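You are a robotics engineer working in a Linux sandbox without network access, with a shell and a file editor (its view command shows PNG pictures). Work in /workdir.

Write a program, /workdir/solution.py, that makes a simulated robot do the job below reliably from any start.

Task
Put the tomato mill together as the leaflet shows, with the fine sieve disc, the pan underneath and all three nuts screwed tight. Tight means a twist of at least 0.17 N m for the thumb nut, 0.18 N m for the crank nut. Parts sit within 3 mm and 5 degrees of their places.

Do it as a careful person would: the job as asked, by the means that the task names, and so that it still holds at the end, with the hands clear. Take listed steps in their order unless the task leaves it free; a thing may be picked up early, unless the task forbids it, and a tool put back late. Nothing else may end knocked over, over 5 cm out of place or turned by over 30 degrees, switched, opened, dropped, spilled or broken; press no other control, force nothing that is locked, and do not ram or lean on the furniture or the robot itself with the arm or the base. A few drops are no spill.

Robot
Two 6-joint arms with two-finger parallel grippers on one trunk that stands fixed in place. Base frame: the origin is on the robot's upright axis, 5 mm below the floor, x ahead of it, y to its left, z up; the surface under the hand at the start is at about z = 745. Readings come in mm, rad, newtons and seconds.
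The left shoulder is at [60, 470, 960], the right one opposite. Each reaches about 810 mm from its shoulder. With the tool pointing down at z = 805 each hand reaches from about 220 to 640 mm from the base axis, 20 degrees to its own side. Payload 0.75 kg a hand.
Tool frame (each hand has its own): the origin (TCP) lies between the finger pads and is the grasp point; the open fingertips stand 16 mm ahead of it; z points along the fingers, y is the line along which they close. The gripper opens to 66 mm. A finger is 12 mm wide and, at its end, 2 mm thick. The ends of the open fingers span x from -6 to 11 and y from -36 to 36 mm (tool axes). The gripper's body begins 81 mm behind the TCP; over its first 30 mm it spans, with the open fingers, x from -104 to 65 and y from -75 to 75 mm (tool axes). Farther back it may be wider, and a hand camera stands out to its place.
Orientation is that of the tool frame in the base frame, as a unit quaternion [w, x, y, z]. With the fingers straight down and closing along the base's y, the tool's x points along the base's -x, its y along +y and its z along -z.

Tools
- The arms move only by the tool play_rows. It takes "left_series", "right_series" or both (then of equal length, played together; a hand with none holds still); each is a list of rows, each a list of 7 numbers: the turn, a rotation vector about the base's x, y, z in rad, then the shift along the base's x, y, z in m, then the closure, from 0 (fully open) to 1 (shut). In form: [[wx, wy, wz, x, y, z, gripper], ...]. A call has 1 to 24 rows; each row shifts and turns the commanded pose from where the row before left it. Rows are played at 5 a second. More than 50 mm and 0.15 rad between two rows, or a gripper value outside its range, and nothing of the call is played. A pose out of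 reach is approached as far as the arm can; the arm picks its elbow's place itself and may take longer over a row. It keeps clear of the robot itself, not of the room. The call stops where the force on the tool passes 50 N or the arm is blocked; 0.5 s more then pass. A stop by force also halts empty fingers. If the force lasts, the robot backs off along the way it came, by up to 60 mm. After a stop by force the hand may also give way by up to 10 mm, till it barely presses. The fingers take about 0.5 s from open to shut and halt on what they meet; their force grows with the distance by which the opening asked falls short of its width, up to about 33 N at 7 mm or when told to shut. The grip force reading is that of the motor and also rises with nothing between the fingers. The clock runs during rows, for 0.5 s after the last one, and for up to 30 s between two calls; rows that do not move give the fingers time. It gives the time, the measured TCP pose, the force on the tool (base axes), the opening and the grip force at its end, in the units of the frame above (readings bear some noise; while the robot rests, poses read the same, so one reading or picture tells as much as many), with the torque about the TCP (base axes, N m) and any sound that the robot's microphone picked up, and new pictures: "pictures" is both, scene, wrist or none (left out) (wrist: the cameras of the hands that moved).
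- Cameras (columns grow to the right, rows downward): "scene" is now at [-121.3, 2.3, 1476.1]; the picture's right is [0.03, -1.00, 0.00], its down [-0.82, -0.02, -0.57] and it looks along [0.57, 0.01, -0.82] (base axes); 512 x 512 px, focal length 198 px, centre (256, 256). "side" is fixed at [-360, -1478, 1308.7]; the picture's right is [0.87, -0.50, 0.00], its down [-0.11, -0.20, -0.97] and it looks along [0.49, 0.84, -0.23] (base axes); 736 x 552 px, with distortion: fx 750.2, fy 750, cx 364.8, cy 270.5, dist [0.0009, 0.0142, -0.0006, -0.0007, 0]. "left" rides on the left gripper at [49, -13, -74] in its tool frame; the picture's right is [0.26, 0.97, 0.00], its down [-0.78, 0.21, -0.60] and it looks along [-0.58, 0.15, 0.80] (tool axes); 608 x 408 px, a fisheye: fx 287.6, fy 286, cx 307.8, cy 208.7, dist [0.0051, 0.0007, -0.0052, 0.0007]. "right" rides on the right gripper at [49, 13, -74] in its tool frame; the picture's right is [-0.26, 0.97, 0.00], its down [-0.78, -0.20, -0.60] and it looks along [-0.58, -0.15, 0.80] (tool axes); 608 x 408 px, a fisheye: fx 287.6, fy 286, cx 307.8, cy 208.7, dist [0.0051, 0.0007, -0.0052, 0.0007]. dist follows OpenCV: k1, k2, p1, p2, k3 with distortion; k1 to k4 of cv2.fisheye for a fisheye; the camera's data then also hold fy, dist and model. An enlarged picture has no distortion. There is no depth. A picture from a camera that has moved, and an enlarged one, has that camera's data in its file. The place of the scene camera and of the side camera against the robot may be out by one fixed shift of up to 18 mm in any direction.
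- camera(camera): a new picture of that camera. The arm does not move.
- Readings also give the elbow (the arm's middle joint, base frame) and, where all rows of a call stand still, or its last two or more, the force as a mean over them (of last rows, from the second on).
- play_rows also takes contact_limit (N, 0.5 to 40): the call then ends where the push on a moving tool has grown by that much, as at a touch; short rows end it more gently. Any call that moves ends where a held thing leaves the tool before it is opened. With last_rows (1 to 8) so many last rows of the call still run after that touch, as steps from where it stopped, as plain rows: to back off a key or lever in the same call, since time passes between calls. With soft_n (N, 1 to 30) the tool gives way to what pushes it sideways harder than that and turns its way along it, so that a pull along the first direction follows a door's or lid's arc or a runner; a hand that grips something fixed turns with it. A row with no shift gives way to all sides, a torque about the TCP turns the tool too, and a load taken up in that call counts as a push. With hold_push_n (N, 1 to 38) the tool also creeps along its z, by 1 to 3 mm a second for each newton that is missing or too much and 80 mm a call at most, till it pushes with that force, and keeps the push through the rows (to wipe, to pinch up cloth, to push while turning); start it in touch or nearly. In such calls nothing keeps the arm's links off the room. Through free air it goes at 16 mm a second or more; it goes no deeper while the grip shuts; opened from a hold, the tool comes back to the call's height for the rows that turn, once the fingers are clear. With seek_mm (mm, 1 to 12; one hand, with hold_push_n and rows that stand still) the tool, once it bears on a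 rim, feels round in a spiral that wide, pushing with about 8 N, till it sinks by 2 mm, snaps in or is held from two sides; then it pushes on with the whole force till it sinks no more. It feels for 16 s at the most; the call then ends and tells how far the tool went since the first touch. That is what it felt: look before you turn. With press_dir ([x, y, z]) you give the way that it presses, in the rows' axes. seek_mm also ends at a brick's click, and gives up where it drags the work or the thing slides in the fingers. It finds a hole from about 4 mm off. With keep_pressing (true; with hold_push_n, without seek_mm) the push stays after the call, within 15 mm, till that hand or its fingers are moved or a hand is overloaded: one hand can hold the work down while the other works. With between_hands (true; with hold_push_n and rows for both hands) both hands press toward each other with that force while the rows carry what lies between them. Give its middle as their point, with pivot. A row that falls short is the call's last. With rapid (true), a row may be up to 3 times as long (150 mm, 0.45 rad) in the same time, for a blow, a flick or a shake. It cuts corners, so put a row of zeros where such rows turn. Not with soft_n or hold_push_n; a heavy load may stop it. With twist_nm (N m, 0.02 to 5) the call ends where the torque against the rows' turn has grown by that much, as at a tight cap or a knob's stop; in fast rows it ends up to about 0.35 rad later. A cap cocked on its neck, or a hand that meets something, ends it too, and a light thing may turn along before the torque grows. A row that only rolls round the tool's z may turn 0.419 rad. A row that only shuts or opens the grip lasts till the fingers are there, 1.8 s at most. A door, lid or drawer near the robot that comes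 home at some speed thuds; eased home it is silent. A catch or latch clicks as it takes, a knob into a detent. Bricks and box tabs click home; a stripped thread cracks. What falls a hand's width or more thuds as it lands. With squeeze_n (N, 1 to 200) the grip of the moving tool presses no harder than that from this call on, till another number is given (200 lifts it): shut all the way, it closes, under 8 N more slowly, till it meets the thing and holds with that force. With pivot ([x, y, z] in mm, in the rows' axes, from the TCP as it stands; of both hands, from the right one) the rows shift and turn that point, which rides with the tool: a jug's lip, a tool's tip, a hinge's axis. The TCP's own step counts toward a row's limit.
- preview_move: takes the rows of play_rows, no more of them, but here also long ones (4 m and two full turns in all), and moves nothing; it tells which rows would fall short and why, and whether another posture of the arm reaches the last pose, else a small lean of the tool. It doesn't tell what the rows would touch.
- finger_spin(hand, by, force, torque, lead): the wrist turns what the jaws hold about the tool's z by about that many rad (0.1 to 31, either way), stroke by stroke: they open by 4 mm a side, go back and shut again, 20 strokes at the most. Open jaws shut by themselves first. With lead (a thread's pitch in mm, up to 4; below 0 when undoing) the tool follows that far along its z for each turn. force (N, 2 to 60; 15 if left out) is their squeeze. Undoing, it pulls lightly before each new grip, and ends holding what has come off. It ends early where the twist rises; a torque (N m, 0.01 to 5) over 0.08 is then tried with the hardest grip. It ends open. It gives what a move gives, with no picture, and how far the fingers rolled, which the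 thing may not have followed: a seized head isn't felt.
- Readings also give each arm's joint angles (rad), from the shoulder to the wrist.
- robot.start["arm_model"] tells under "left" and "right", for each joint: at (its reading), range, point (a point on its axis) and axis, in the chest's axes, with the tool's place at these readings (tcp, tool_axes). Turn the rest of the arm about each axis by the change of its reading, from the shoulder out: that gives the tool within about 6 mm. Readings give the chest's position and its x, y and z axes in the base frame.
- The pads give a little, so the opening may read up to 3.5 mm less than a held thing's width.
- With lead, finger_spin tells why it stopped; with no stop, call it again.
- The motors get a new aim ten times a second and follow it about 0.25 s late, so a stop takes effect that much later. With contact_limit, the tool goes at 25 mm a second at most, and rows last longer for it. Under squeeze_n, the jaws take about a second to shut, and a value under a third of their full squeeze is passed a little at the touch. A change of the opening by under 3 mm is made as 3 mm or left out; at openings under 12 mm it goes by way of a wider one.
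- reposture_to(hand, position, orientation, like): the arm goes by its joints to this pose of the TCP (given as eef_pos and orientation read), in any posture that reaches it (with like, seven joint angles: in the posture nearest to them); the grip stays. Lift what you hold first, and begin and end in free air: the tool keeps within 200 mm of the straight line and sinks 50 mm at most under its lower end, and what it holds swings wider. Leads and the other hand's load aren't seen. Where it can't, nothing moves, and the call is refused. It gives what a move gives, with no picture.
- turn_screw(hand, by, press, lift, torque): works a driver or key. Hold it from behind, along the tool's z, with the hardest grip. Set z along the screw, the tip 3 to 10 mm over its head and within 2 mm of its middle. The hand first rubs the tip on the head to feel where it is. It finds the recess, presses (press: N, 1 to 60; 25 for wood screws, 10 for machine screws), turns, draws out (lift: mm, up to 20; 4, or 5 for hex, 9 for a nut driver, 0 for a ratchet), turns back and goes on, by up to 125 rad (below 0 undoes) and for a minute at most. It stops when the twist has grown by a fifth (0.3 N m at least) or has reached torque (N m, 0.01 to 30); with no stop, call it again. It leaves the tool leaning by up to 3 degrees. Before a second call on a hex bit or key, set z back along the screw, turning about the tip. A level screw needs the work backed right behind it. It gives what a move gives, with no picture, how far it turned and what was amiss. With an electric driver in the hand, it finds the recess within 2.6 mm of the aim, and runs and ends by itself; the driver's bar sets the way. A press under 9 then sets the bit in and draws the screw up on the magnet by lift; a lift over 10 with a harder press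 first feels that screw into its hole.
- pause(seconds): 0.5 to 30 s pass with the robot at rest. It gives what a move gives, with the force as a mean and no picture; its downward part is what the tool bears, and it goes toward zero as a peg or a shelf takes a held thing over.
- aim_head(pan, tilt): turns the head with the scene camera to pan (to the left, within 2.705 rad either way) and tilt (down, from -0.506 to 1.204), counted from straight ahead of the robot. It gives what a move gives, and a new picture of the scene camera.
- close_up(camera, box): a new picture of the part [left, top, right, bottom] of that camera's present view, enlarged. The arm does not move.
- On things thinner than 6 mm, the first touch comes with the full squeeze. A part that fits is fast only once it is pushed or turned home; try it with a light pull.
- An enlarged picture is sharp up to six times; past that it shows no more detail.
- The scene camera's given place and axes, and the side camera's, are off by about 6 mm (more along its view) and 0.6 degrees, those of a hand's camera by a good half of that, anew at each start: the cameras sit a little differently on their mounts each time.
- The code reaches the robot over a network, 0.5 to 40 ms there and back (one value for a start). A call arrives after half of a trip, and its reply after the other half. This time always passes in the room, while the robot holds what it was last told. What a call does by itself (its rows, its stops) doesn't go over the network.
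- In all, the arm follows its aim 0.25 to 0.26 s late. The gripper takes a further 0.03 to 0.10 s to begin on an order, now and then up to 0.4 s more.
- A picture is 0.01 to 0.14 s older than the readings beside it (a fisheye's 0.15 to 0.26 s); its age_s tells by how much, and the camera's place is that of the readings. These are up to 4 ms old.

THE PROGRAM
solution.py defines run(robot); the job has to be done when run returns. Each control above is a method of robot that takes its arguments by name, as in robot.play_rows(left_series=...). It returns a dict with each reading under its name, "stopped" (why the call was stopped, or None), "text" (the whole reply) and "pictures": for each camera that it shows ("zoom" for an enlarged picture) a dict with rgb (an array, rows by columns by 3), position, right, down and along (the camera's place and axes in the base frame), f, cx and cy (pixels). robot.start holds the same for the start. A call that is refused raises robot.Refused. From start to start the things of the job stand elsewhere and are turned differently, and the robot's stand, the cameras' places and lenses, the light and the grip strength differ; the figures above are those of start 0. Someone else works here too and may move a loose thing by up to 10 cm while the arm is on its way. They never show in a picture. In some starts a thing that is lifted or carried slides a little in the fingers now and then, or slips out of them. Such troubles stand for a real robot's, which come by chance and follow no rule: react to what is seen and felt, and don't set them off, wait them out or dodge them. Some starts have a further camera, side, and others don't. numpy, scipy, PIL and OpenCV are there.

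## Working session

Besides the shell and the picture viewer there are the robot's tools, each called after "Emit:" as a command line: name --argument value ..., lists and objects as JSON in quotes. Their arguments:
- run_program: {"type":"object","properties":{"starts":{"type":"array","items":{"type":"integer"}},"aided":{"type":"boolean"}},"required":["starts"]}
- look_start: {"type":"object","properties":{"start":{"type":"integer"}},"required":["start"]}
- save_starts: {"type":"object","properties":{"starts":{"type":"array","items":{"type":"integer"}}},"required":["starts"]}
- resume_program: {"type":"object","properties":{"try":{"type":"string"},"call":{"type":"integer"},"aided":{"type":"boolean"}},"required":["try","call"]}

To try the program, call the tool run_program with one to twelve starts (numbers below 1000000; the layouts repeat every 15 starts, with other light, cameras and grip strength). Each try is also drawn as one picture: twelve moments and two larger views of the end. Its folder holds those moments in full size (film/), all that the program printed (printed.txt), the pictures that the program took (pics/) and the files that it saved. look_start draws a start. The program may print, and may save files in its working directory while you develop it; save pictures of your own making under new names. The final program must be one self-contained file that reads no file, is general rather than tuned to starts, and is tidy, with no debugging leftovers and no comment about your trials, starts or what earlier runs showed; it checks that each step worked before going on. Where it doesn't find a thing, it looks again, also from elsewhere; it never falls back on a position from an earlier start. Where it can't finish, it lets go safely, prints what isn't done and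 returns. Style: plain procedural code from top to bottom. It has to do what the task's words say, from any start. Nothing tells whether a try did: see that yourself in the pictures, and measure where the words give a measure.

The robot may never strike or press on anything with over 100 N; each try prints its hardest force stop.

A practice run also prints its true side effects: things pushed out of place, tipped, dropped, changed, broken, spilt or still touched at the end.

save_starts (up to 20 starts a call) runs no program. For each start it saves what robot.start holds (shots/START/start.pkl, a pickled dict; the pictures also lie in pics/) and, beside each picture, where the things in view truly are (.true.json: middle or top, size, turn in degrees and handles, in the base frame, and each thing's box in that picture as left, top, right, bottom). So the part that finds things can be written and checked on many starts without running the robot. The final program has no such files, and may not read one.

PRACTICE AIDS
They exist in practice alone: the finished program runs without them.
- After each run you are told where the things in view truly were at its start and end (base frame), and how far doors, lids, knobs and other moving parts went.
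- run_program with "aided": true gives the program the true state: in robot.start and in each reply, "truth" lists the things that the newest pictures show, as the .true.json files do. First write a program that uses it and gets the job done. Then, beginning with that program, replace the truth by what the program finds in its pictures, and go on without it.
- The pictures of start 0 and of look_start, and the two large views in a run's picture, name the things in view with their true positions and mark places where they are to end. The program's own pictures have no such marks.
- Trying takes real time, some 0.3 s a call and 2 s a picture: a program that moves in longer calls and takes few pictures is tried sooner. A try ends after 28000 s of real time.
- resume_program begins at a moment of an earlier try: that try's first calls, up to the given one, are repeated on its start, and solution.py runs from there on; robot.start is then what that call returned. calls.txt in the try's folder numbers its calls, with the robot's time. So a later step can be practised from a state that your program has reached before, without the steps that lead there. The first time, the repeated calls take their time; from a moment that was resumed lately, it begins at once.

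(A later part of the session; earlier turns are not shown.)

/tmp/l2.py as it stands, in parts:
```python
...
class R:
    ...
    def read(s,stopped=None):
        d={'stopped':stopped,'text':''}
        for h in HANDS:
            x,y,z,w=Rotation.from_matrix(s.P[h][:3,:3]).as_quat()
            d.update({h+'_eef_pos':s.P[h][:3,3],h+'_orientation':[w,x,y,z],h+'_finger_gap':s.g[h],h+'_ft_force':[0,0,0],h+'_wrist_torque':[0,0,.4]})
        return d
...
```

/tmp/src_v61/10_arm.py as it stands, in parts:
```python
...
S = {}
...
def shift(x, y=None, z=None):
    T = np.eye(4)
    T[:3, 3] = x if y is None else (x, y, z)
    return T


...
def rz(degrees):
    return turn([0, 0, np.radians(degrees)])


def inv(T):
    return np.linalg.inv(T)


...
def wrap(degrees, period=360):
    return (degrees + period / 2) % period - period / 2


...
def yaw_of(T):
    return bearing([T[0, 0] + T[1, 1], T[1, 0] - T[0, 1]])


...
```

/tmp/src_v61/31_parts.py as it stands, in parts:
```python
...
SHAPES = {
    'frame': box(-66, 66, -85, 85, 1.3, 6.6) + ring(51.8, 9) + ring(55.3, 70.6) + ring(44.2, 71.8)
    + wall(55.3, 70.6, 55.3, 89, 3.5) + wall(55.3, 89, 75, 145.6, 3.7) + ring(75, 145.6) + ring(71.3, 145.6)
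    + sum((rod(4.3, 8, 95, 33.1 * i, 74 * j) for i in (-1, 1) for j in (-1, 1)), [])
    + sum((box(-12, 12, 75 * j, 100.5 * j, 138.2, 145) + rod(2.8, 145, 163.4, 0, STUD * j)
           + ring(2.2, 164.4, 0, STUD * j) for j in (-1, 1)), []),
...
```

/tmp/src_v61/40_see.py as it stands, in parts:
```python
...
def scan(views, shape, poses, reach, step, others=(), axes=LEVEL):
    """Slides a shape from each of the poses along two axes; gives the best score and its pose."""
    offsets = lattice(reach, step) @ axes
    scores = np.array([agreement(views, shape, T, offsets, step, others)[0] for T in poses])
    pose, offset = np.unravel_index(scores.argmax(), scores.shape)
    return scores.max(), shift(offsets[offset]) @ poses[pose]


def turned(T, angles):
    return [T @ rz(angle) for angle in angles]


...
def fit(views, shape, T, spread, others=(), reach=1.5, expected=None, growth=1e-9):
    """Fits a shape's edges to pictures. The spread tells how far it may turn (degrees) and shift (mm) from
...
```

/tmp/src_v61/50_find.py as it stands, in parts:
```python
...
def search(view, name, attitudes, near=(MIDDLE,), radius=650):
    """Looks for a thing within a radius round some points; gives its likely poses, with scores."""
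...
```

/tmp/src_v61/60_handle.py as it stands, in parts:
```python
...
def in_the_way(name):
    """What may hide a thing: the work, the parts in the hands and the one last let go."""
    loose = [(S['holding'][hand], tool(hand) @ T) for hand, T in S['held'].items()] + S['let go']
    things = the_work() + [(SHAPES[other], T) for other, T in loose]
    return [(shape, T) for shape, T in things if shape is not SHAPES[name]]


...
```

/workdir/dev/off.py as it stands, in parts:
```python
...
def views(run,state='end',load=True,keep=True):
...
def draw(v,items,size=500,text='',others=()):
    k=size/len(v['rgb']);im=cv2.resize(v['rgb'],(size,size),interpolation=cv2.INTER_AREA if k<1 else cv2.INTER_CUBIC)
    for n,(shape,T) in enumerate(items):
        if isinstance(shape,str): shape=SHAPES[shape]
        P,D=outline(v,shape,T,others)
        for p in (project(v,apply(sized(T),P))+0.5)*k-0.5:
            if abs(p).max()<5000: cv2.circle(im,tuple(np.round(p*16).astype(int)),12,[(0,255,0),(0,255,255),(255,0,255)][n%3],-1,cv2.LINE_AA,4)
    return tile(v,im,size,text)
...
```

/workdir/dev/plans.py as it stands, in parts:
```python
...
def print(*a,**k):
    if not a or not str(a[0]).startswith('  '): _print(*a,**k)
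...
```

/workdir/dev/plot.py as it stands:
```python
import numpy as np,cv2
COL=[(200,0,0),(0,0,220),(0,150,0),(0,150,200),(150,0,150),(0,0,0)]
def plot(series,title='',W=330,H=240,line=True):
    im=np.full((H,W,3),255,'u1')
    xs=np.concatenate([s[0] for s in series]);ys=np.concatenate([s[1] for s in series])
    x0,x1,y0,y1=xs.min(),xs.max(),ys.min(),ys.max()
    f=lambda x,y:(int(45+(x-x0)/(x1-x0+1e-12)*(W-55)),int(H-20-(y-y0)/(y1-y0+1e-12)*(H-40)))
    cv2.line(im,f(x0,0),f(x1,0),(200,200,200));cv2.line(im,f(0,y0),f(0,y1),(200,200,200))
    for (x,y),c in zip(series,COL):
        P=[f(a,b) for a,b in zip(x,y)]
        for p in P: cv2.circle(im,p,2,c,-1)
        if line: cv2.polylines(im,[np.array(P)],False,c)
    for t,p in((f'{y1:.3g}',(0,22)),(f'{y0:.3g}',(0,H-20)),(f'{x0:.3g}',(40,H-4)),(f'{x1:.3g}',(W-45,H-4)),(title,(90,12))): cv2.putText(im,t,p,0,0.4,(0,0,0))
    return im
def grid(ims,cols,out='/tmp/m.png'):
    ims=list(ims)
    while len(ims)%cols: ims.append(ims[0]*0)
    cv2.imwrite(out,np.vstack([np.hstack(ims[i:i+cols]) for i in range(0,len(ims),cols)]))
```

View /workdir/runs/061_start71/film.png

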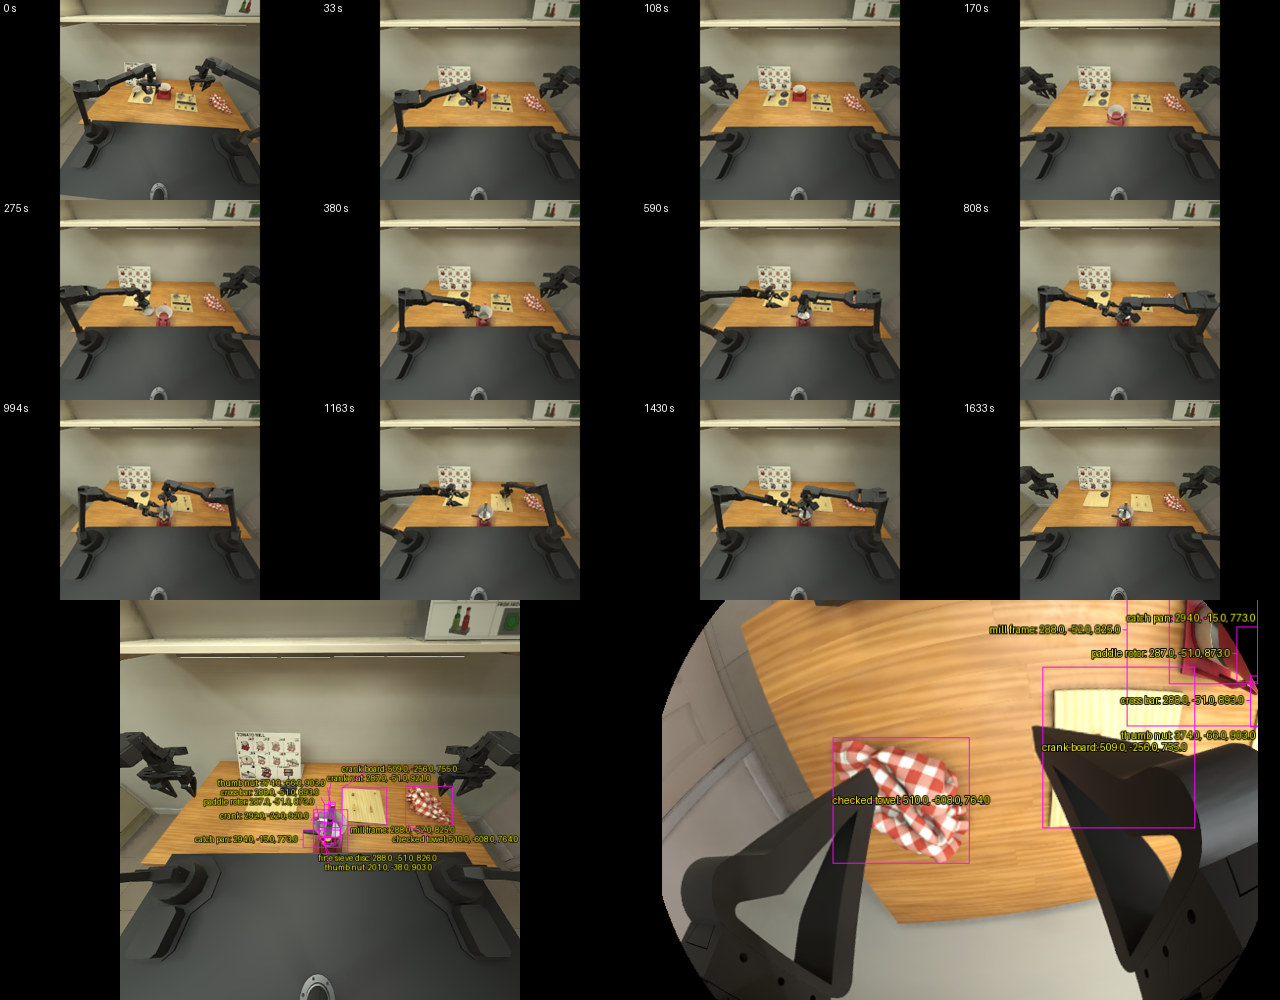

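```bash
cd /workdir && cat dev/off.py; cat src/31_parts.py; sed -n 1,249p src/40_see.py
```

```text
import glob,pickle,sys,json
sys.path.insert(0,'/workdir/dev')
for _f in sorted(glob.glob('/workdir/src/[1-8]*.py')): exec(compile(open(_f).read(),_f,'exec'))
from plot import plot,grid
np.set_printoptions(precision=2,suppress=True,linewidth=170)
def rundir(run): return run if '/' in run else glob.glob('/workdir/runs/%03d_start%s'%(int(run.split('_')[0]),run.split('_')[1]))[0]
def views(run,state='end',load=True,keep=True):
    run=rundir(run)
    S.update(pickle.load(open(run+'/state_%s.pkl'%state,'rb')))
    V=pickle.load(open(run+'/views.pkl','rb'))
    files=sorted(glob.glob(run+'/pics/*_zoom.png'),key=lambda f:int(f.split('/')[-1].split('_')[0]))
    own=sorted(glob.glob(run+'/v_*.jpg'))
    if own: files=own
    for v,f in zip(V,files):
        v['file']=f
        if not keep or v['call']<52: v['place']=camera_place(v['camera'],v['given'])
        if load: v['rgb']=cv2.imread(f)[...,::-1].copy()
    if len(files)!=len(V): print('files',len(files),'views',len(V))
    return V
def ps(T):
    return '[%.1f %.1f %.1f yaw %.1f tilt %.1f (%.1f %.1f)]'%(*T[:3,3],yaw_of(T),tilt_of(T),*np.degrees(T[:2,2]))
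def tile(v,im=None,size=400,text=''):
    im=(v['rgb'] if im is None else im)[...,::-1]
    if v['camera']!='scene': im=im[::-1,::-1]
    im=cv2.resize(np.ascontiguousarray(im),(size,size),interpolation=cv2.INTER_AREA if size<im.shape[0] else cv2.INTER_CUBIC)
    cv2.putText(im,'%s %s %s %s'%(v.get('id',''),v['camera'][0],v.get('tag',''),text),(3,14),0,0.45,(255,255,0),1)
    return im
def draw(v,items,size=500,text='',others=()):
    k=size/len(v['rgb']);im=cv2.resize(v['rgb'],(size,size),interpolation=cv2.INTER_AREA if k<1 else cv2.INTER_CUBIC)
    for n,(shape,T) in enumerate(items):
        if isinstance(shape,str): shape=SHAPES[shape]
        P,D=outline(v,shape,T,others)
        for p in (project(v,apply(sized(T),P))+0.5)*k-0.5:
            if abs(p).max()<5000: cv2.circle(im,tuple(np.round(p*16).astype(int)),12,[(0,255,0),(0,255,255),(255,0,255)][n%3],-1,cv2.LINE_AA,4)
    return tile(v,im,size,text)
NAMES={'mill frame':'frame','catch pan':'pan','fine sieve disc':'disc','paddle rotor':'rotor','coil spring':'spring','cross bar':'bar','crank':'crank','thumb nut':'thumb nut','crank nut':'crank nut'}
def true_T(t,s=1):
    n=NAMES[t['name']]
    return shift(*t['centre'][:2],t['foot_top_z'][0])@rz(t['yaw']+90)@shift({'pan':37.5,'crank':29}.get(n,0)*s,0,0)
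def truths(start):
    seen={}
    for f in glob.glob(f'/workdir/shots/{start%15}/pics/*.true.json'):
        for t in json.load(open(f))['things']: seen[(t['name'],tuple(t['centre']))]=t
    return list(seen.values())
def stitched(tiles):
    return dict(tiles[0], rgb=np.vstack([np.hstack([t['rgb'] for t in row]) for row in (tiles[:3], tiles[3:6])]))
def log(run): return pickle.load(open(rundir(run)+'/log.pkl','rb'))
# Each thing stands on its origin, with x pointing away from its front; sizes are scaled to what is seen.
STUD = 87.35
SHAPES = {
    'frame': box(-66, 66, -85, 85, 1.3, 6.6) + ring(51.8, 9) + ring(55.3, 70.6) + ring(44.2, 71.8)
    + wall(55.3, 70.6, 55.3, 89, 3.5) + wall(55.3, 89, 75, 145.6, 3.7) + ring(75, 145.6) + ring(71.3, 145.6)
    + sum((rod(4.3, 8, 95, 33.1 * i, 74 * j) for i in (-1, 1) for j in (-1, 1)), [])
    + sum((box(-12, 12, 75 * j, 100.5 * j, 138.2, 145) + rod(2.8, 145, 163.4, 0, STUD * j)
           + ring(2.2, 164.4, 0, STUD * j) for j in (-1, 1)), []),
    'pan': wall(48.3, 2.5, 51.6, 41, 2) + ring(51.9, 42.7) + ring(48.3, 2.4) + ring(47, 2)
    + box(-126, -53, -8.15, 8.15, 32.25, 38.7) + solid(circle(48, 0, count=18), circle(48, 2, count=18)),
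    'disc': rod(50.8, 0, 2) + ring(50.8, 1.6) + drum(8.55, 2, 17.2) + ring(5, 17.2),
    'rotor': drum(10.4, 13.7, 32.6) + rod(5.67, 32.6, 78) + ring(5.67, 78) + box(-3.25, 3.25, -3.25, 3.25, 79, 89.6)
    + rod(2.75, 89.6, 99) + ring(2.2, 100) + blade(46.4, -89, 190, 0.8, 28.8),
    'spring': rod(8.85, 1.5, 31) + ring(8.85, 31) + ring(7.05, 31) + ring(8.85, 1.5),
    'bar': box(-12.25, 12.25, -100.6, 100.6, 0.3, 7.4) + ring(6.3, 7.4) + ring(3.55, 7.4, 0, STUD)
    + ring(3.55, 7.4, 0, -STUD),
    'thumb nut': drum(11.8, 3.7, 13.2) + ring(3.1, 13.2) + drum(7.1, 0, 3.7) + ring(3.95, 0),
    'crank': rod(10.1, 1, 10.7) + rounded(ring(9.1, 1) + ring(9.1, 10.7), 1) + oblong(-3.55, 3.55, -3.55, 3.55, 11.7)
    + rounded(oblong(-64.5, 0, -5.1, 5.1, 1) + oblong(-64.5, 0, -5.1, 5.1, 3.4), 1)
    + side(7, 5, 10.4, 11.5, -58.2) + rod(10.4, 11.5, 34, -58.2) + rounded(ring(6.8, 34.1, -58.2), 3.6),
    'crank nut': drum(12.35, 0, 14.3) + ring(10.45, 16.2) + ring(3.95, 0),
    'tip': rod(2.8, -10, -1) + ring(2.2, 0),
}
TEXTURES = {'spring': sum((ring(8.9, z) for z in (9, 16, 23)), [])}
ROUND = ('disc', 'spring', 'thumb nut', 'crank nut')

# The ranges of log(red / green), of log(green / blue) and of the strength of a thing's pattern.
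LOOKS = {'grey': ([-0.2, -0.2, 0], [0.3, 0.35, 9]), 'frame': ([0.3, -0.3, 0], [1.3, 0.7, 9]),
         'crank': ([-0.1, -0.1, 0], [0.4, 0.7, 9]), 'thumb nut': ([0, 0.45, 0], [0.7, 2.5, 9]),
         'spring': ([-0.2, -0.2, 0.27], [0.3, 0.35, 9])}


# ---------------------------------------------------------------- fitting shapes to pictures

FINGER = solid([(x, y, 16) for x in (-3, 7.5) for y in (0, 2)], [(-9, 3.5, -62), (13, 3.5, -62)],
               [(x, y, z) for x in (-22, 25) for y in (19, 38) for z in (-45, -81)])
PALM = block(-35, 35, -75, 75, -200, -81)
PLATFORM = block(-300, 0, -700, 700, 0, 55)


def sized(T):
    return T @ np.diag([S['scale']] * 3 + [1])


def corners(name, T):
    return apply(sized(T), np.vstack([points for kind, _, points in SHAPES[name] if kind == 'solid']))


def middle_of(name, T):
    return (corners(name, T).max(0) + corners(name, T).min(0)) / 2


def radius_of(name, T):
    return norm(corners(name, T) - middle_of(name, T)).max()


def hidden(points, eye, shape, T, margin):
    """Which of the points the shape hides from the eye."""
    points, eye = apply(inv(T), points), apply(inv(T), eye)
    out = np.zeros(len(points), bool)
    for kind, planes, _ in shape:
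        if kind == 'solid':
            start = points @ planes[:, :3].T + planes[:, 3] - margin
            slope = (eye - points) @ planes[:, :3].T
            cross = -start / np.where(abs(slope) < 1e-9, 1e-9, slope)
            out |= np.where(slope < 0, cross, 0).max(1, initial=0) < np.where(slope >= 0, cross, 1).min(1, initial=1)
    return out


def outline(view, shape, T, others=()):
    """The points and directions, in the shape's own frame, of the edges that a picture should show."""
    eye = view['place'][:3, 3]
    points, directions = [], []
    for kind, at, more in shape:
        if kind == 'edge':
            points.append(at)
            directions.append(more)
        elif kind == 'bead':
            along, radius = more
            points.append(at + radius * unit(np.cross(along, apply(inv(sized(T)), eye) - at)))
            directions.append(along)
        elif kind == 'side':
            radius, slope = more
            toward = apply(inv(sized(T)), eye) - at[0]
            cosine = (radius[0] + slope * toward[2]) / max(norm(toward[:2]), 1e-6)
            for way in (-1, 1) if abs(cosine) < 1 else ():
                outward = rz(bearing(toward) + way * np.degrees(np.arccos(cosine)))[:3, 0]
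                points.append(at + radius[:, None] * outward)
                directions.append(np.tile(unit(UP + slope * outward), (len(at), 1)))
    points, directions = np.vstack(points), np.vstack(directions)
    world = apply(sized(T), points)
    blocked = hidden(world, eye, shape, sized(T), -0.15)
    for other, place in others:
        blocked |= hidden(world, eye, other, sized(place), -0.15)
    for place, opening in view['hands']:
        blocked |= hidden(world, eye, PALM, place, 0)
        for way in (-1, 1):
            blocked |= hidden(world, eye, FINGER, place @ np.diag([1, way, 1, 1]) @ shift(0, opening / 2, 0), 0.3)
    return points[~blocked], directions[~blocked]


def shown(view, pixels):
    return ((pixels > 4) & (pixels < np.subtract(view['rgb'].shape[1::-1], 5))).all(-1)


def in_picture(view, T, points, directions):
    """The pixels of edge points, the edges' normals there, and which of them lie inside the picture."""
    pixels = project(view, apply(sized(T), points))
    along = project(view, apply(sized(T), points + 0.1 * directions)) - pixels
    return pixels, unit(along[:, ::-1] * [1, -1]), shown(view, pixels)


def pixels_per_mm(view, point):
    return view['f'] / max(apply(inv(view['place']), point)[2], 10.)


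def sample(image, pixels):
    flat = pixels.reshape(-1, pixels.shape[-2], 2).astype(np.float32)
    return cv2.remap(image, flat, None, cv2.INTER_LINEAR).reshape(pixels.shape[:-1] + image.shape[2:])


def slopes(view):
    """The picture's colour gradient as its products xx, xy and yy."""
    if 'slopes' not in view:
        tones = cv2.GaussianBlur(np.log(view['rgb'].astype(np.float32) + 30), (0, 0), 1.1)
        tones = 2.5 * tones - 1.5 * tones.mean(2, keepdims=True)
        gx, gy = cv2.Sobel(tones, -1, 1, 0) / 8, cv2.Sobel(tones, -1, 0, 1) / 8
        view['slopes'] = np.dstack([(gx * gx).mean(2), (gx * gy).mean(2), (gy * gy).mean(2)])
    return view['slopes']


def edge_field(view, blur):
    """The doubled direction of the nearest edge at each pixel, of length 1 where the edge is plain."""
    blur = 1.2 ** round(np.log(blur) / np.log(1.2))
    key = ('field', blur)
    if key not in view:
        xx, xy, yy = cv2.GaussianBlur(slopes(view), (0, 0), blur).transpose(2, 0, 1)
        view[key] = np.dstack([xx - yy, 2 * xy]) / (xx + yy + np.float32(0.0005 / np.hypot(1, blur)))[..., None]
    return view[key]


def agreement(views, shape, T, offsets, step, others=()):
    """How well a shape's edges agree with the pictures, for each offset from a pose, and how many are in view."""
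    total, count, in_view = np.zeros(len(offsets), np.float32), 0, 0
    for view in views:
        points, directions = outline(view, shape, T, others)
        _, normals, inside = in_picture(view, T, points, directions)
        use = np.nonzero(inside)[0][::1 + inside.sum() // (250 if len(offsets) < 2000 else 140)]
        if len(use) >= 12:
            local = apply(inv(view['place']) @ sized(T), points[use]).T.astype(np.float32)
            shifts = (offsets @ view['place'][:3, :3]).T.astype(np.float32)
            x, y, z = (np.add.outer(*pair) for pair in zip(shifts, local))
            zoom, (cx, cy), (nx, ny) = np.float32(view['f']) / z, np.float32(view['centre']), normals[use].T
            field = edge_field(view, max(0.4 * step * pixels_per_mm(view, T[:3, 3]), 0.6))
            field = cv2.remap(field, x * zoom + cx, y * zoom + cy, cv2.INTER_LINEAR)
            total += field.reshape(len(offsets), -1) @ np.float32(np.c_[nx * nx - ny * ny, 2 * nx * ny]).ravel()
            count, in_view = count + len(use), in_view + inside.sum()
    return total / max(count, 1), in_view


def lattice(reach, step):
    spots = np.arange(-reach, reach + step / 2, step)
    return np.dstack(np.meshgrid(spots, spots)).reshape(-1, 2)


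def scan(views, shape, poses, reach, step, others=(), axes=LEVEL):
    """Slides a shape from each of the poses along two axes; gives the best score and its pose."""
    offsets = lattice(reach, step) @ axes
    scores = np.array([agreement(views, shape, T, offsets, step, others)[0] for T in poses])
    pose, offset = np.unravel_index(scores.argmax(), scores.shape)
    return scores.max(), shift(offsets[offset]) @ poses[pose]


def turned(T, angles):
    return [T @ rz(angle) for angle in angles]


def nearest_edges(view, pixels, normals, reach):
    """How far along each normal the likeliest edge lies, in pixels, and how plain it is."""
    steps = np.arange(-np.ceil(2 * reach), np.ceil(2 * reach) + 0.1)
    xx, xy, yy = sample(slopes(view), pixels[:, None] + steps[:, None] * normals[:, None]).transpose(2, 0, 1)
    nx, ny = normals.T[:, :, None]
    across = np.sqrt(np.maximum((xx - yy) * (nx * nx - ny * ny) + 4 * xy * nx * ny, 0))
    left, middle, right = across[:, :-2], across[:, 1:-1], across[:, 2:]
    plain = np.where((middle >= left) & (middle > right), middle ** 2 / (middle ** 2 + 0.02 ** 2), 0)
    pick = np.arange(len(pixels)), (plain * middle ** 0.3 * np.exp(-0.5 * (steps[1:-1] / reach) ** 2)).argmax(1)
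    fraction = (right - left)[pick] / np.maximum(2 * (2 * middle - left - right)[pick], 1e-9)
    return steps[1:-1][pick[1]] + np.clip(fraction, -0.5, 0.5), plain[pick]


def fit(views, shape, T, spread, others=(), reach=1.5, expected=None, growth=1e-9):
    """Fits a shape's edges to pictures. The spread tells how far it may turn (degrees) and shift (mm) from
    the expected pose, along its own axes; with growth, the common scale of all things is fitted too.
    Gives the share of its edges that were found, and its pose."""
    expected = T if expected is None else expected
    spread = np.r_[np.radians(spread[:3]), spread[3:], growth]
    nudges = [stepped(np.eye(4), 1e-4 * e) for e in np.eye(6)] + [np.diag([1.0001] * 3 + [1])]
    found = 0
    for index, width in enumerate(np.geomspace(reach, 0.2, 7)):
        if index in (0, 3):
            outlines = [outline(view, shape, T, others) for view in views]
        rows, misses, hits = [np.diag(1 / spread)], [-np.r_[between(np.eye(4), inv(expected) @ T), 0] / spread], []
        for view, (points, directions) in zip(views, outlines):
            pixels, normals, inside = in_picture(view, T, points, directions)
            if inside.sum() < 6:
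                continue
            points, pixels, normals = points[inside], pixels[inside], normals[inside]
            zoom = pixels_per_mm(view, apply(sized(T), points.mean(0)))
            window = max(width * zoom, 1.5)
            miss, plain = nearest_edges(view, pixels, normals, window)
            J = np.array([((project(view, apply(sized(T @ nudge), points)) - pixels) * normals).sum(1) / 1e-4
                          for nudge in nudges]).T
            weight = np.sqrt(plain / (1 + (miss / (0.7 * window)) ** 2)) / max(0.5 * zoom, 1.5)
            rows.append(J * weight[:, None])
            misses.append(miss * weight)
            hits.append(np.sqrt(plain) * (abs(miss) < max(0.35 * zoom, 1.2)))
        if sum(map(len, hits)) < 12:
            return 0., T
        step = np.linalg.lstsq(np.vstack(rows), np.concatenate(misses), rcond=None)[0]
        T = T @ stepped(np.eye(4), step)
        S['scale'] *= 1 + step[6]
        found = np.concatenate(hits).mean()
    return found, T


def looks_amiss(view, name, T):
    """How far the colour and the pattern at a thing's place are from that thing's."""
    points = np.vstack([(corners + corners.mean(0)) / 2 for kind, _, corners in SHAPES[name] if kind == 'solid'])
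    pixels = project(view, apply(sized(T), points))
    red, green, blue = np.log(sample(view['rgb'], pixels) + 10.).mean(0)
    pattern = np.median(np.sqrt(sample(slopes(view), pixels)[:, ::2].sum(1))) * pixels_per_mm(view, T[:3, 3])
    looks = np.array([red - green, green - blue, 4 * pattern])
    S['looks'] = looks  # DEV
    return norm(looks - np.clip(looks, *LOOKS.get(name, LOOKS['grey'])))


def hone(views, name, T, reach, angle):
    """Closes in on a thing that may lie any way, by ever smaller turns and shifts. Gives what fit gives."""
    shape, others = SHAPES[name] + TEXTURES.get(name, []), in_the_way(name)
    for share in (1, 0.8, 0.6, 0.4, 0.25, 0.15):
        middle = middle_of(name, T)
        sight = unit(middle - views[0]['place'][:3, 3])
        turns = np.radians(angle * share) * np.r_[[[0, 0, 0]], np.eye(3), -np.eye(3)]
        depths = np.linspace(-reach, reach, 7 if share == 1 else 3) * share ** 2 if len(views) > 1 else [0]
        poses = [shift(middle + sight * depth) @ turn(vector) @ shift(-middle) @ T
                 for vector in turns for depth in depths]
        poses += turned(T, range(15, 360, 15) if name == 'rotor' else [])
        T = scan(views, shape, poses, reach * share / 2, reach * share / 6, others)[1]
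    return fit(views, SHAPES[name], T, [4, 4, 4, 3, 3, 3], others)


def sightings(view, name, attitudes, places, reach, step):
    """The likeliest poses of a thing near the given places, each with its score, the best first.
    A pose that shows few edges counts for less, as these may agree by chance."""
    shape, offsets, rough = SHAPES[name] + TEXTURES.get(name, []), lattice(reach, step) @ LEVEL, []
    plenty = 0.8 * max(len(outline(dict(view, hands=[]), shape, places[0] @ T)[0]) for T in attitudes[::7])

    def weight(count):
        return np.minimum(np.divide(count, plenty), 1) ** 0.6

    for place in places:
        if shown(view, project(view, place[:3, 3] + offsets)).mean() > 0.2:
            scores, counts = zip(*[agreement([view], shape, place @ T, offsets, step) for T in attitudes])
            scores = weight(counts)[:, None] * scores
            best = scores.max(0).reshape(round(2 * reach / step) + 1, -1)
            for peak in np.flatnonzero((best == cv2.dilate(best, np.ones((9, 9)))) & (best > 0.05)):
                rough.append((best.flat[peak], shift(offsets[peak]) @ place @ attitudes[scores[:, peak].argmax()]))
    rough = sorted(rough, key=lambda seen: -seen[0])[:60]
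    out = []
    for _, T in sorted(rough, key=lambda seen: looks_amiss(view, name, seen[1]) - seen[0])[:10]:
        if tilt_of(T) > 1:
            found, T = hone([view], name, T, 4 * step, 10)
        else:
            T = scan([view], shape, turned(T, [0] if name in ROUND else range(-6, 7, 2)), step, step / 3)[1]
            found, T = fit([view], SHAPES[name], T, [0.01, 0.01, 3, 5, 5, 0.01])
        if all(norm(T[:3, 3] - other[:3, 3]) > 15 for _, other in out):
            scores, count = agreement([view], shape, T, np.zeros((1, 3)), 1)
            out.append((weight(count) * (found + scores[0]) / 2 - looks_amiss(view, name, T), T))
    return sorted(out, key=lambda seen: -seen[0])
```

```bash
cd /workdir && grep -n "def best_fit" -A50 src/50_find.py | head -120; grep -n "def on_part" -A8 src/*.py; grep -n "def watch" -A12 src/*.py; grep -n "def see_mill_from_both_sides" -A8 src/*.py; grep -n "def relax" -A8 src/*.py;  grep -n "def slack" -A12 src/*.py
```

```text
src/60_handle.py:14:def on_part(name, height, above=0.):
src/60_handle.py-15-    """An upright pose at, or straight above, a point on the axis of a part that is already fitted."""
src/60_handle.py-16-    T = S['mill'] @ S['fitted'][name]
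src/60_handle.py-17-    return shift(apply(sized(T), height * UP) + above * S['scale'] * UP) @ rz(yaw_of(T))
src/60_handle.py-18-
src/60_handle.py-19-
src/60_handle.py-20-def the_work():
src/60_handle.py-21-    """The mill with the parts on it, and the robot's own platform beside it."""
src/60_handle.py-22-    return ([(SHAPES[name], S['mill'] @ T) for name, T in dict(S['fitted'], frame=np.eye(4)).items()]
src/60_handle.py:107:def watch():
src/60_handle.py-108-    """Posts the left hand where its camera sees the mill's top from the side, and squares it with the mill."""
src/60_handle.py-109-    post = S['mill'] @ tool_pose([-190, 0, 240], 5, 61)
src/60_handle.py-110-    if norm((post - tool('left'))[:3, 3]) > 25:
src/60_handle.py-111-        jaws('left', 66)
src/60_handle.py-112-        travel('left', post, OVER_ALL)
src/60_handle.py-113-        play('left', [], rest=2)
src/60_handle.py-114-        T = see(['left'], 'frame', S['mill'], [0.5, 0.5, 1, 3, 3, 3], 5, least=0.5)
src/60_handle.py-115-        S['base']['left'] = S['mill'] @ inv(T) @ S['base']['left']
src/60_handle.py-116-
src/60_handle.py-117-
src/60_handle.py-118-# ---------------------------------------------------------------- picking and placing
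src/60_handle.py-119-
src/60_handle.py:65:def see_mill_from_both_sides():
src/60_handle.py-66-    """The left camera finds the mill from its post. Where the right one sees it well too, the arms are squared."""
src/60_handle.py-67-    see_mill('left', 20, 16)
src/60_handle.py-68-    views = [look_at('right', 'frame', S['mill'], 8)]
src/60_handle.py-69-    guesses = [S['mill'], scanned(views, 'frame', S['mill'], 6)]
src/60_handle.py-70-    found, T = best_fit(views, 'frame', guesses, [0.01, 0.01, 0.01, 2, 2, 0.01])
src/60_handle.py-71-    if found > 0.62:
src/60_handle.py-72-        S['mill'], S['base']['left'] = T, T @ inv(S['mill']) @ S['base']['left']
src/60_handle.py-73-
src/10_arm.py:238:def relax(hand):
src/10_arm.py-239-    """Takes the push off what the hand touches."""
src/10_arm.py-240-    q = joints(hand)
src/10_arm.py-241-    play(hand, [q + slack(q).mean(0)])
src/10_arm.py-242-
src/10_arm.py-243-
src/10_arm.py-244-def eased(hand, T, axis=None, bend=0.8):
src/10_arm.py-245-    """The pose, leaned about an axis or away from the shoulder, as little as lets the elbow bend that far."""
src/10_arm.py-246-    axis = np.cross(unit((T[:3, 3] - SHOULDER[hand]) * [1, 1, 0]), UP) if axis is None else axis
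src/10_arm.py:155:def slack(q):
src/10_arm.py-156-    """How far the command leads each joint while it turns backward and forward, from weight and friction."""
src/10_arm.py-157-    load = 1.3 * np.cos(q[1]) + 6.6 * np.sin(q[1]) + 3.9 * np.sin(q[1] + q[2])
src/10_arm.py-158-    return np.array([[-1.5, -3 - 3.7 * load, -16, -3, -4, -3], [1.5, -2, -3, 3, 4, 3]]) / 1000
src/10_arm.py-159-
src/10_arm.py-160-
src/10_arm.py-161-def read_pose(hand):
src/10_arm.py-162-    w, x, y, z = S['now'][hand + '_orientation']
src/10_arm.py-163-    return shift(S['now'][hand + '_eef_pos']) @ turn(Rotation.from_quat([x, y, z, w]).as_rotvec())
src/10_arm.py-164-
src/10_arm.py-165-
src/10_arm.py-166-def joints(hand):
src/10_arm.py-167-    return inverse(hand, read_pose(hand))
```

```bash
cd /workdir && sed -n 1,106p src/60_handle.py; grep -n "YAW end" -B6 -A6 runs/060_start33/out.txt | cut -c1-170
```

```text
# ---------------------------------------------------------------- measuring things

# How far a fit may turn and shift the mill, a part that stands on the level, and one that lies in the mill.
ON_TABLE = [0.03, 0.03, 3, 5, 5, 0.1]
STANDING = [0.1, 0.1, 5, 5, 5, 0.15]
LYING = [2, 2, 3, 3, 3, 1]
EYES = {'left': ('left',), 'right': HANDS}


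def on_mill(height, y=0.):
    return S['mill'] @ shift(0, y * S['scale'], height * S['scale'])


def on_part(name, height, above=0.):
    """An upright pose at, or straight above, a point on the axis of a part that is already fitted."""
    T = S['mill'] @ S['fitted'][name]
    return shift(apply(sized(T), height * UP) + above * S['scale'] * UP) @ rz(yaw_of(T))


def the_work():
    """The mill with the parts on it, and the robot's own platform beside it."""
    return ([(SHAPES[name], S['mill'] @ T) for name, T in dict(S['fitted'], frame=np.eye(4)).items()]
            + [(PLATFORM, shift(180, 0, 783))])


def in_the_way(name):
    """What may hide a thing: the work, the parts in the hands and the one last let go."""
    loose = [(S['holding'][hand], tool(hand) @ T) for hand, T in S['held'].items()] + S['let go']
    things = the_work() + [(SHAPES[other], T) for other, T in loose]
    return [(shape, T) for shape, T in things if shape is not SHAPES[name]]


def look_at(camera, name, T, margin):
    return look(camera, middle_of(name, T), radius_of(name, T) + margin)


def best_fit(views, name, guesses, spread, least=0.):
    """Fits a thing from several guesses, of which the first is preferred. Gives what fit gives."""
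    window = {'frame': 2.5, 'spring': 0.8}.get(name, 1.5)
    fits = [fit(views, SHAPES[name], T, spread, in_the_way(name), window) for T in guesses]
    found, T = max(fits, key=lambda fitted: fitted[0] + (0.1 if name == 'spring' else 0.04) * (fitted is fits[0]))
    print('  see', name, [v['id'] for v in views], *['%.2f' % f for f, _ in fits], ps(T if name == 'frame' or norm((T - S['mill'])[:2, 3]) > 100 else inv(S['mill']) @ T))  # DEV
    if found < least:
        raise Trouble('the %s is not where it was expected' % name)
    return found, T


def scanned(views, name, T, reach, angle=0, levels=()):
    """The likeliest pose of a thing within so many mm and degrees of a pose, or on other levels there."""
    poses = turned(T, [0] if name in ROUND else range(-angle, angle + 1, 2))
    poses += [raised(pose, z - T[2, 3]) for pose in poses for z in levels if abs(z - T[2, 3]) > 2]
    return scan(views, SHAPES[name], poses, reach, max(reach / 16, 0.5), in_the_way(name))[1]


def see(cameras, name, T, spread, reach=0, angle=0, least=0.4):
    """The pose of a thing that is within so many mm and degrees of where it is expected."""
    views = [look_at(camera, name, T, 8 + reach) for camera in cameras]
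    return best_fit(views, name, [T, scanned(views, name, T, reach, angle)], spread, least)[1]


def see_mill(camera, reach=12, angle=6):
    S['mill'] = see([camera], 'frame', S['mill'], ON_TABLE, reach, angle)


def see_mill_from_both_sides():
    """The left camera finds the mill from its post. Where the right one sees it well too, the arms are squared."""
    see_mill('left', 20, 16)
    views = [look_at('right', 'frame', S['mill'], 8)]
    guesses = [S['mill'], scanned(views, 'frame', S['mill'], 6)]
    found, T = best_fit(views, 'frame', guesses, [0.01, 0.01, 0.01, 2, 2, 0.01])
    if found > 0.62:
        S['mill'], S['base']['left'] = T, T @ inv(S['mill']) @ S['base']['left']


def find_mill():
    """Finds the mill again, with the arms out of the way: near its last place, or else anywhere."""
    view, last, fits = survey(), S['mill'], []
    for radius in (120, 650):
        seen = search(view, 'frame', standing('frame', range(-136, 41, 8)), [last[:3, 3]], radius)
        for T in [last] + likeliest('frame', seen, 2):
            S['mill'] = T
            fits.append(best_fit([view], 'frame', [scanned([view], 'frame', T, 24, 6)], ON_TABLE))
        found, S['mill'] = max(fits, key=lambda fitted: fitted[0])
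        if found > 0.55:
            break
    see_mill('scene', 3, 0)


def see_held(hand):
    """Measures how the part sits in the fingers, between which it can slide and pivot."""
    name, T = S['holding'][hand], tool(hand) @ S['held'][hand]
    views = [look_at(camera, name, T, 14) for camera in EYES[hand]]
    pads, spread = tool(hand) @ shift(0, 0, 8), [1.5, 1.5, 1.5, 0.7, 0.7, 0.7]
    poses = [pads @ ry(angle) @ inv(pads) @ T for angle in range(-24, 25, 2)]
    guesses = [T, scan(views, SHAPES[name], poses, 10, 0.8, in_the_way(name), pads[:3, 0:3:2].T)[1]]
    found, fitted = best_fit(views, name, guesses, spread)
    if found < 0.6:
        guesses.append(scan(views, SHAPES[name], poses, 24, 1.2, in_the_way(name), pads[:3, 0:3:2].T)[1])
        honed = [hone(views, name, guess, 8, 6)[1] for guess in guesses]
        found, fitted = best_fit(views, name, [fitted, guesses[-1]] + honed, spread)
    print('  held', name, ps(inv(T) @ fitted), gap(hand))  # DEV
    if found < 0.48 or has_slid(hand):
        raise Trouble('the %s does not sit in the fingers as it should' % name)
    S['held'][hand] = inv(tool(hand)) @ fitted


309-1348 The crank nut is tight: the wrist reads 0.33 N m.
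310-1359   see frame [291] 0.63 0.65 [281.0 -56.8 735.6 yaw -91.8 tilt -0.0 0.1]
311-1360   see frame [292] 0.81 0.81 [281.3 -56.0 735.6 yaw -91.8 tilt -0.0 0.1]
312-1362   see crank nut [293, 294] 0.84 0.84 [-0.5 0.5 171.2 yaw -13.3 tilt -0.4 -0.1]
313-1362   FITTED crank nut [-0.5 0.5 171.2 yaw -13.3 tilt -0.4 -0.1] [-1.1 -1.1 -0.1]
314-1362   TWISTED 1.32
315:1373   YAW end crank-mill 0.0 crank-rotor 4.0 nut-rotor 130.0 A -154.0 B -172.0 z 325.6
316-1378   see frame [295] 0.81 0.81 [282.1 -55.8 735.6 yaw -92.1 tilt -0.0 0.1]
317-1383   see frame [296] 0.83 0.83 [281.3 -55.9 735.6 yaw -91.9 tilt -0.0 0.1]
318-1384   see frame [297] 0.63 0.63 [281.6 -56.5 735.6 yaw -91.9 tilt -0.0 0.1]
319-1397   see crank nut [298, 299] 0.83 0.83 [0.5 -0.3 171.0 yaw -12.8 tilt 0.1 0.0]
320-1400   see crank nut [300, 301] 0.58 0.55 [-1.6 0.3 171.9 yaw -12.8 tilt 0.0 0.0]
321-1429   OVER crank nut [-0.01, 0.02, -0.01, 0.04, -0.05, 0.0, 0.07, 0.01, 0.11, 0.09, 0.11, 0.14, 0.26, 0.22, 0.28, 0.27, 0.3, 0.31, 0.32, 0.37, 0.37, 0.31, 0.36, 0.36
```

```bash
cd /workdir && cat > dev/skew.py <<'EOF'
exec(open('/workdir/dev/off.py').read())
import re
ims=[]
for d in sorted(glob.glob('runs/%s_start*'%sys.argv[1])):
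    V=views(d,'10',load=False)
    L=open(d+'/out.txt').read().split('\n');fr=[];res=[]
    for l in L:
        m=re.search(r'see frame \[(\d+)\].*\[(\S+) (\S+) (\S+) yaw (\S+)',l)
        if m: fr.append((int(m.group(1)),shift(*map(float,m.groups()[1:4]))@rz(float(m.group(5)))))
        m=re.search(r'YAW (end|first) crank-mill (\S+) crank-rotor (\S+)',l)
        if m:
            vs=[V[i] for i,_ in fr[-2:]]
            if [v['camera'] for v in vs]!=['left','right']: continue
            for v in vs: v['rgb']=cv2.imread(v['file'])[...,::-1].copy()
            S['let go']=[];out=[];F=dict(S['fitted'])
            for v,(_,M) in zip(vs,fr[-2:]):
                S['mill']=M;S['fitted']=dict(F)
                up=lambda n:M@shift(F[n][:3,3])
                C=scan([v],SHAPES['crank'],turned(up('crank'),range(-10,11)),2,1,in_the_way('crank'))[1]
                fc,C=fit([v],SHAPES['crank'],C,[0.5,0.5,5,1,1,1],in_the_way('crank'))
                S['fitted']['crank']=inv(M)@C
                R=scan([v],SHAPES['rotor'],turned(up('rotor'),[a+q for q in (0,90,180,270) for a in range(-12,10,2)]),1,1,in_the_way('rotor'))[1]
                f,R=fit([v],SHAPES['rotor'],R,[0.5,0.5,5,1,1,0.3],in_the_way('rotor'))
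                out.append('%s c%.1f(%.2f) r%.1f(%.2f) d%.1f'%(v['camera'][0],yaw_of(inv(M)@C),fc,yaw_of(inv(M)@R),f,wrap(yaw_of(inv(R)@C),90)))
                if len(ims)<4: ims.append(draw(v,[('crank',C),('rotor',R)],500,'',in_the_way('rotor')[:-1]))
            S['fitted']=F
            print(d[5:],m.group(1),'true c',m.group(2),'d',m.group(3),'|',*out)
grid(ims,2)
EOF
python3 dev/skew.py 060
```

```text
060_start33 first true c 1.0 d 2.0 | l c1.8(0.84) r-1.2(0.86) d3.0 r c1.4(0.93) r-1.0(0.89) d2.4
060_start33 end true c 0.0 d 4.0 | l c0.6(0.82) r-4.0(0.83) d4.6 r c-1.8(0.73) r6.4(0.65) d-8.2
060_start46 first true c 2.0 d 1.0 | l c1.9(0.81) r-86.6(0.73) d-1.5 r c2.2(0.74) r-91.2(0.83) d3.4
060_start46 end true c 1.0 d 2.0 | l c2.4(0.85) r-88.2(0.71) d0.6 r c-0.1(0.70) r6.9(0.52) d-7.0
060_start53 first true c 2.0 d 2.0 | l c2.6(0.82) r0.6(0.89) d2.0 r c2.7(0.68) r8.8(0.45) d-6.1
060_start53 end true c 4.0 d 4.0 | l c5.7(0.72) r1.3(0.90) d4.5 r c3.1(0.77) r-3.7(0.74) d6.7
060_start54 first true c 1.0 d 2.0 | l c-0.2(0.81) r-1.1(0.72) d0.9 r c0.5(0.79) r-6.2(0.79) d6.6
060_start54 end true c 1.0 d 3.0 | l c0.4(0.86) r-1.3(0.81) d1.7 r c-1.0(0.73) r7.4(0.51) d-8.4
060_start55 first true c 2.0 d 2.0 | l c1.1(0.83) r-0.4(0.78) d1.5 r c1.0(0.70) r0.6(0.39) d0.3
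060_start55 end true c 1.0 d 4.0 | l c0.0(0.84) r-2.2(0.89) d2.2 r c0.7(0.87) r-102.3(0.66) d13.0
060_start56 first true c 4.0 d 1.0 | l c1.4(0.85) r3.5(0.86) d-2.1 r c3.4(0.88) r-102.6(0.67) d16.1
060_start56 end true c 1.0 d 1.0 | l c1.8(0.84) r0.9(0.85) d0.9 r c-0.2(0.72) r0.1(0.62) d-0.3
060_start57 first true c 1.0 d 0.0 | l c-0.4(0.88) r1.6(0.85) d-2.0 r c2.1(0.75) r1.1(0.79) d1.0
060_start57 end true c 3.0 d 1.0 | l c2.3(0.84) r1.6(0.91) d0.6 r c1.3(0.81) r6.4(0.63) d-5.1
060_start60 first true c 1.0 d 0.0 | l c1.1(0.82) r1.0(0.83) d0.1 r c0.2(0.63) r-0.4(0.89) d0.6
060_start60 end true c 0.0 d 1.0 | l c1.1(0.77) r-0.7(0.81) d1.8 r c-1.1(0.62) r9.1(0.52) d-10.2
060_start61 first true c -1.0 d 2.0 | l c1.9(0.79) r-90.2(0.75) d2.1 r c0.4(0.76) r-93.4(0.81) d3.9
060_start61 end true c 0.0 d 3.0 | l c2.2(0.87) r-86.0(0.74) d-1.8 r c0.4(0.69) r-94.6(0.73) d5.0
060_start62 first true c 2.0 d 4.0 | l c2.4(0.83) r-1.3(0.81) d3.8 r c0.3(0.77) r-3.3(0.92) d3.6
060_start62 end true c 1.0 d 4.0 | l c2.3(0.80) r-2.6(0.75) d5.0 r c-0.6(0.77) r-4.0(0.86) d3.4
060_start63 first true c 2.0 d 1.0 | l c0.8(0.83) r0.3(0.72) d0.5 r c1.8(0.67) r8.9(0.51) d-7.1
060_start63 end true c 2.0 d 1.0 | l c1.0(0.81) r9.6(0.79) d-8.7 r c1.2(0.70) r-0.4(0.84) d1.7
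060_start64 first true c 1.0 d -1.0 | l c2.6(0.87) r1.9(0.84) d0.7 r c0.4(0.71) r5.7(0.79) d-5.3
060_start64 end true c 2.0 d 0.0 | l c2.1(0.88) r1.8(0.85) d0.3 r c0.8(0.84) r-99.4(0.62) d10.2
```

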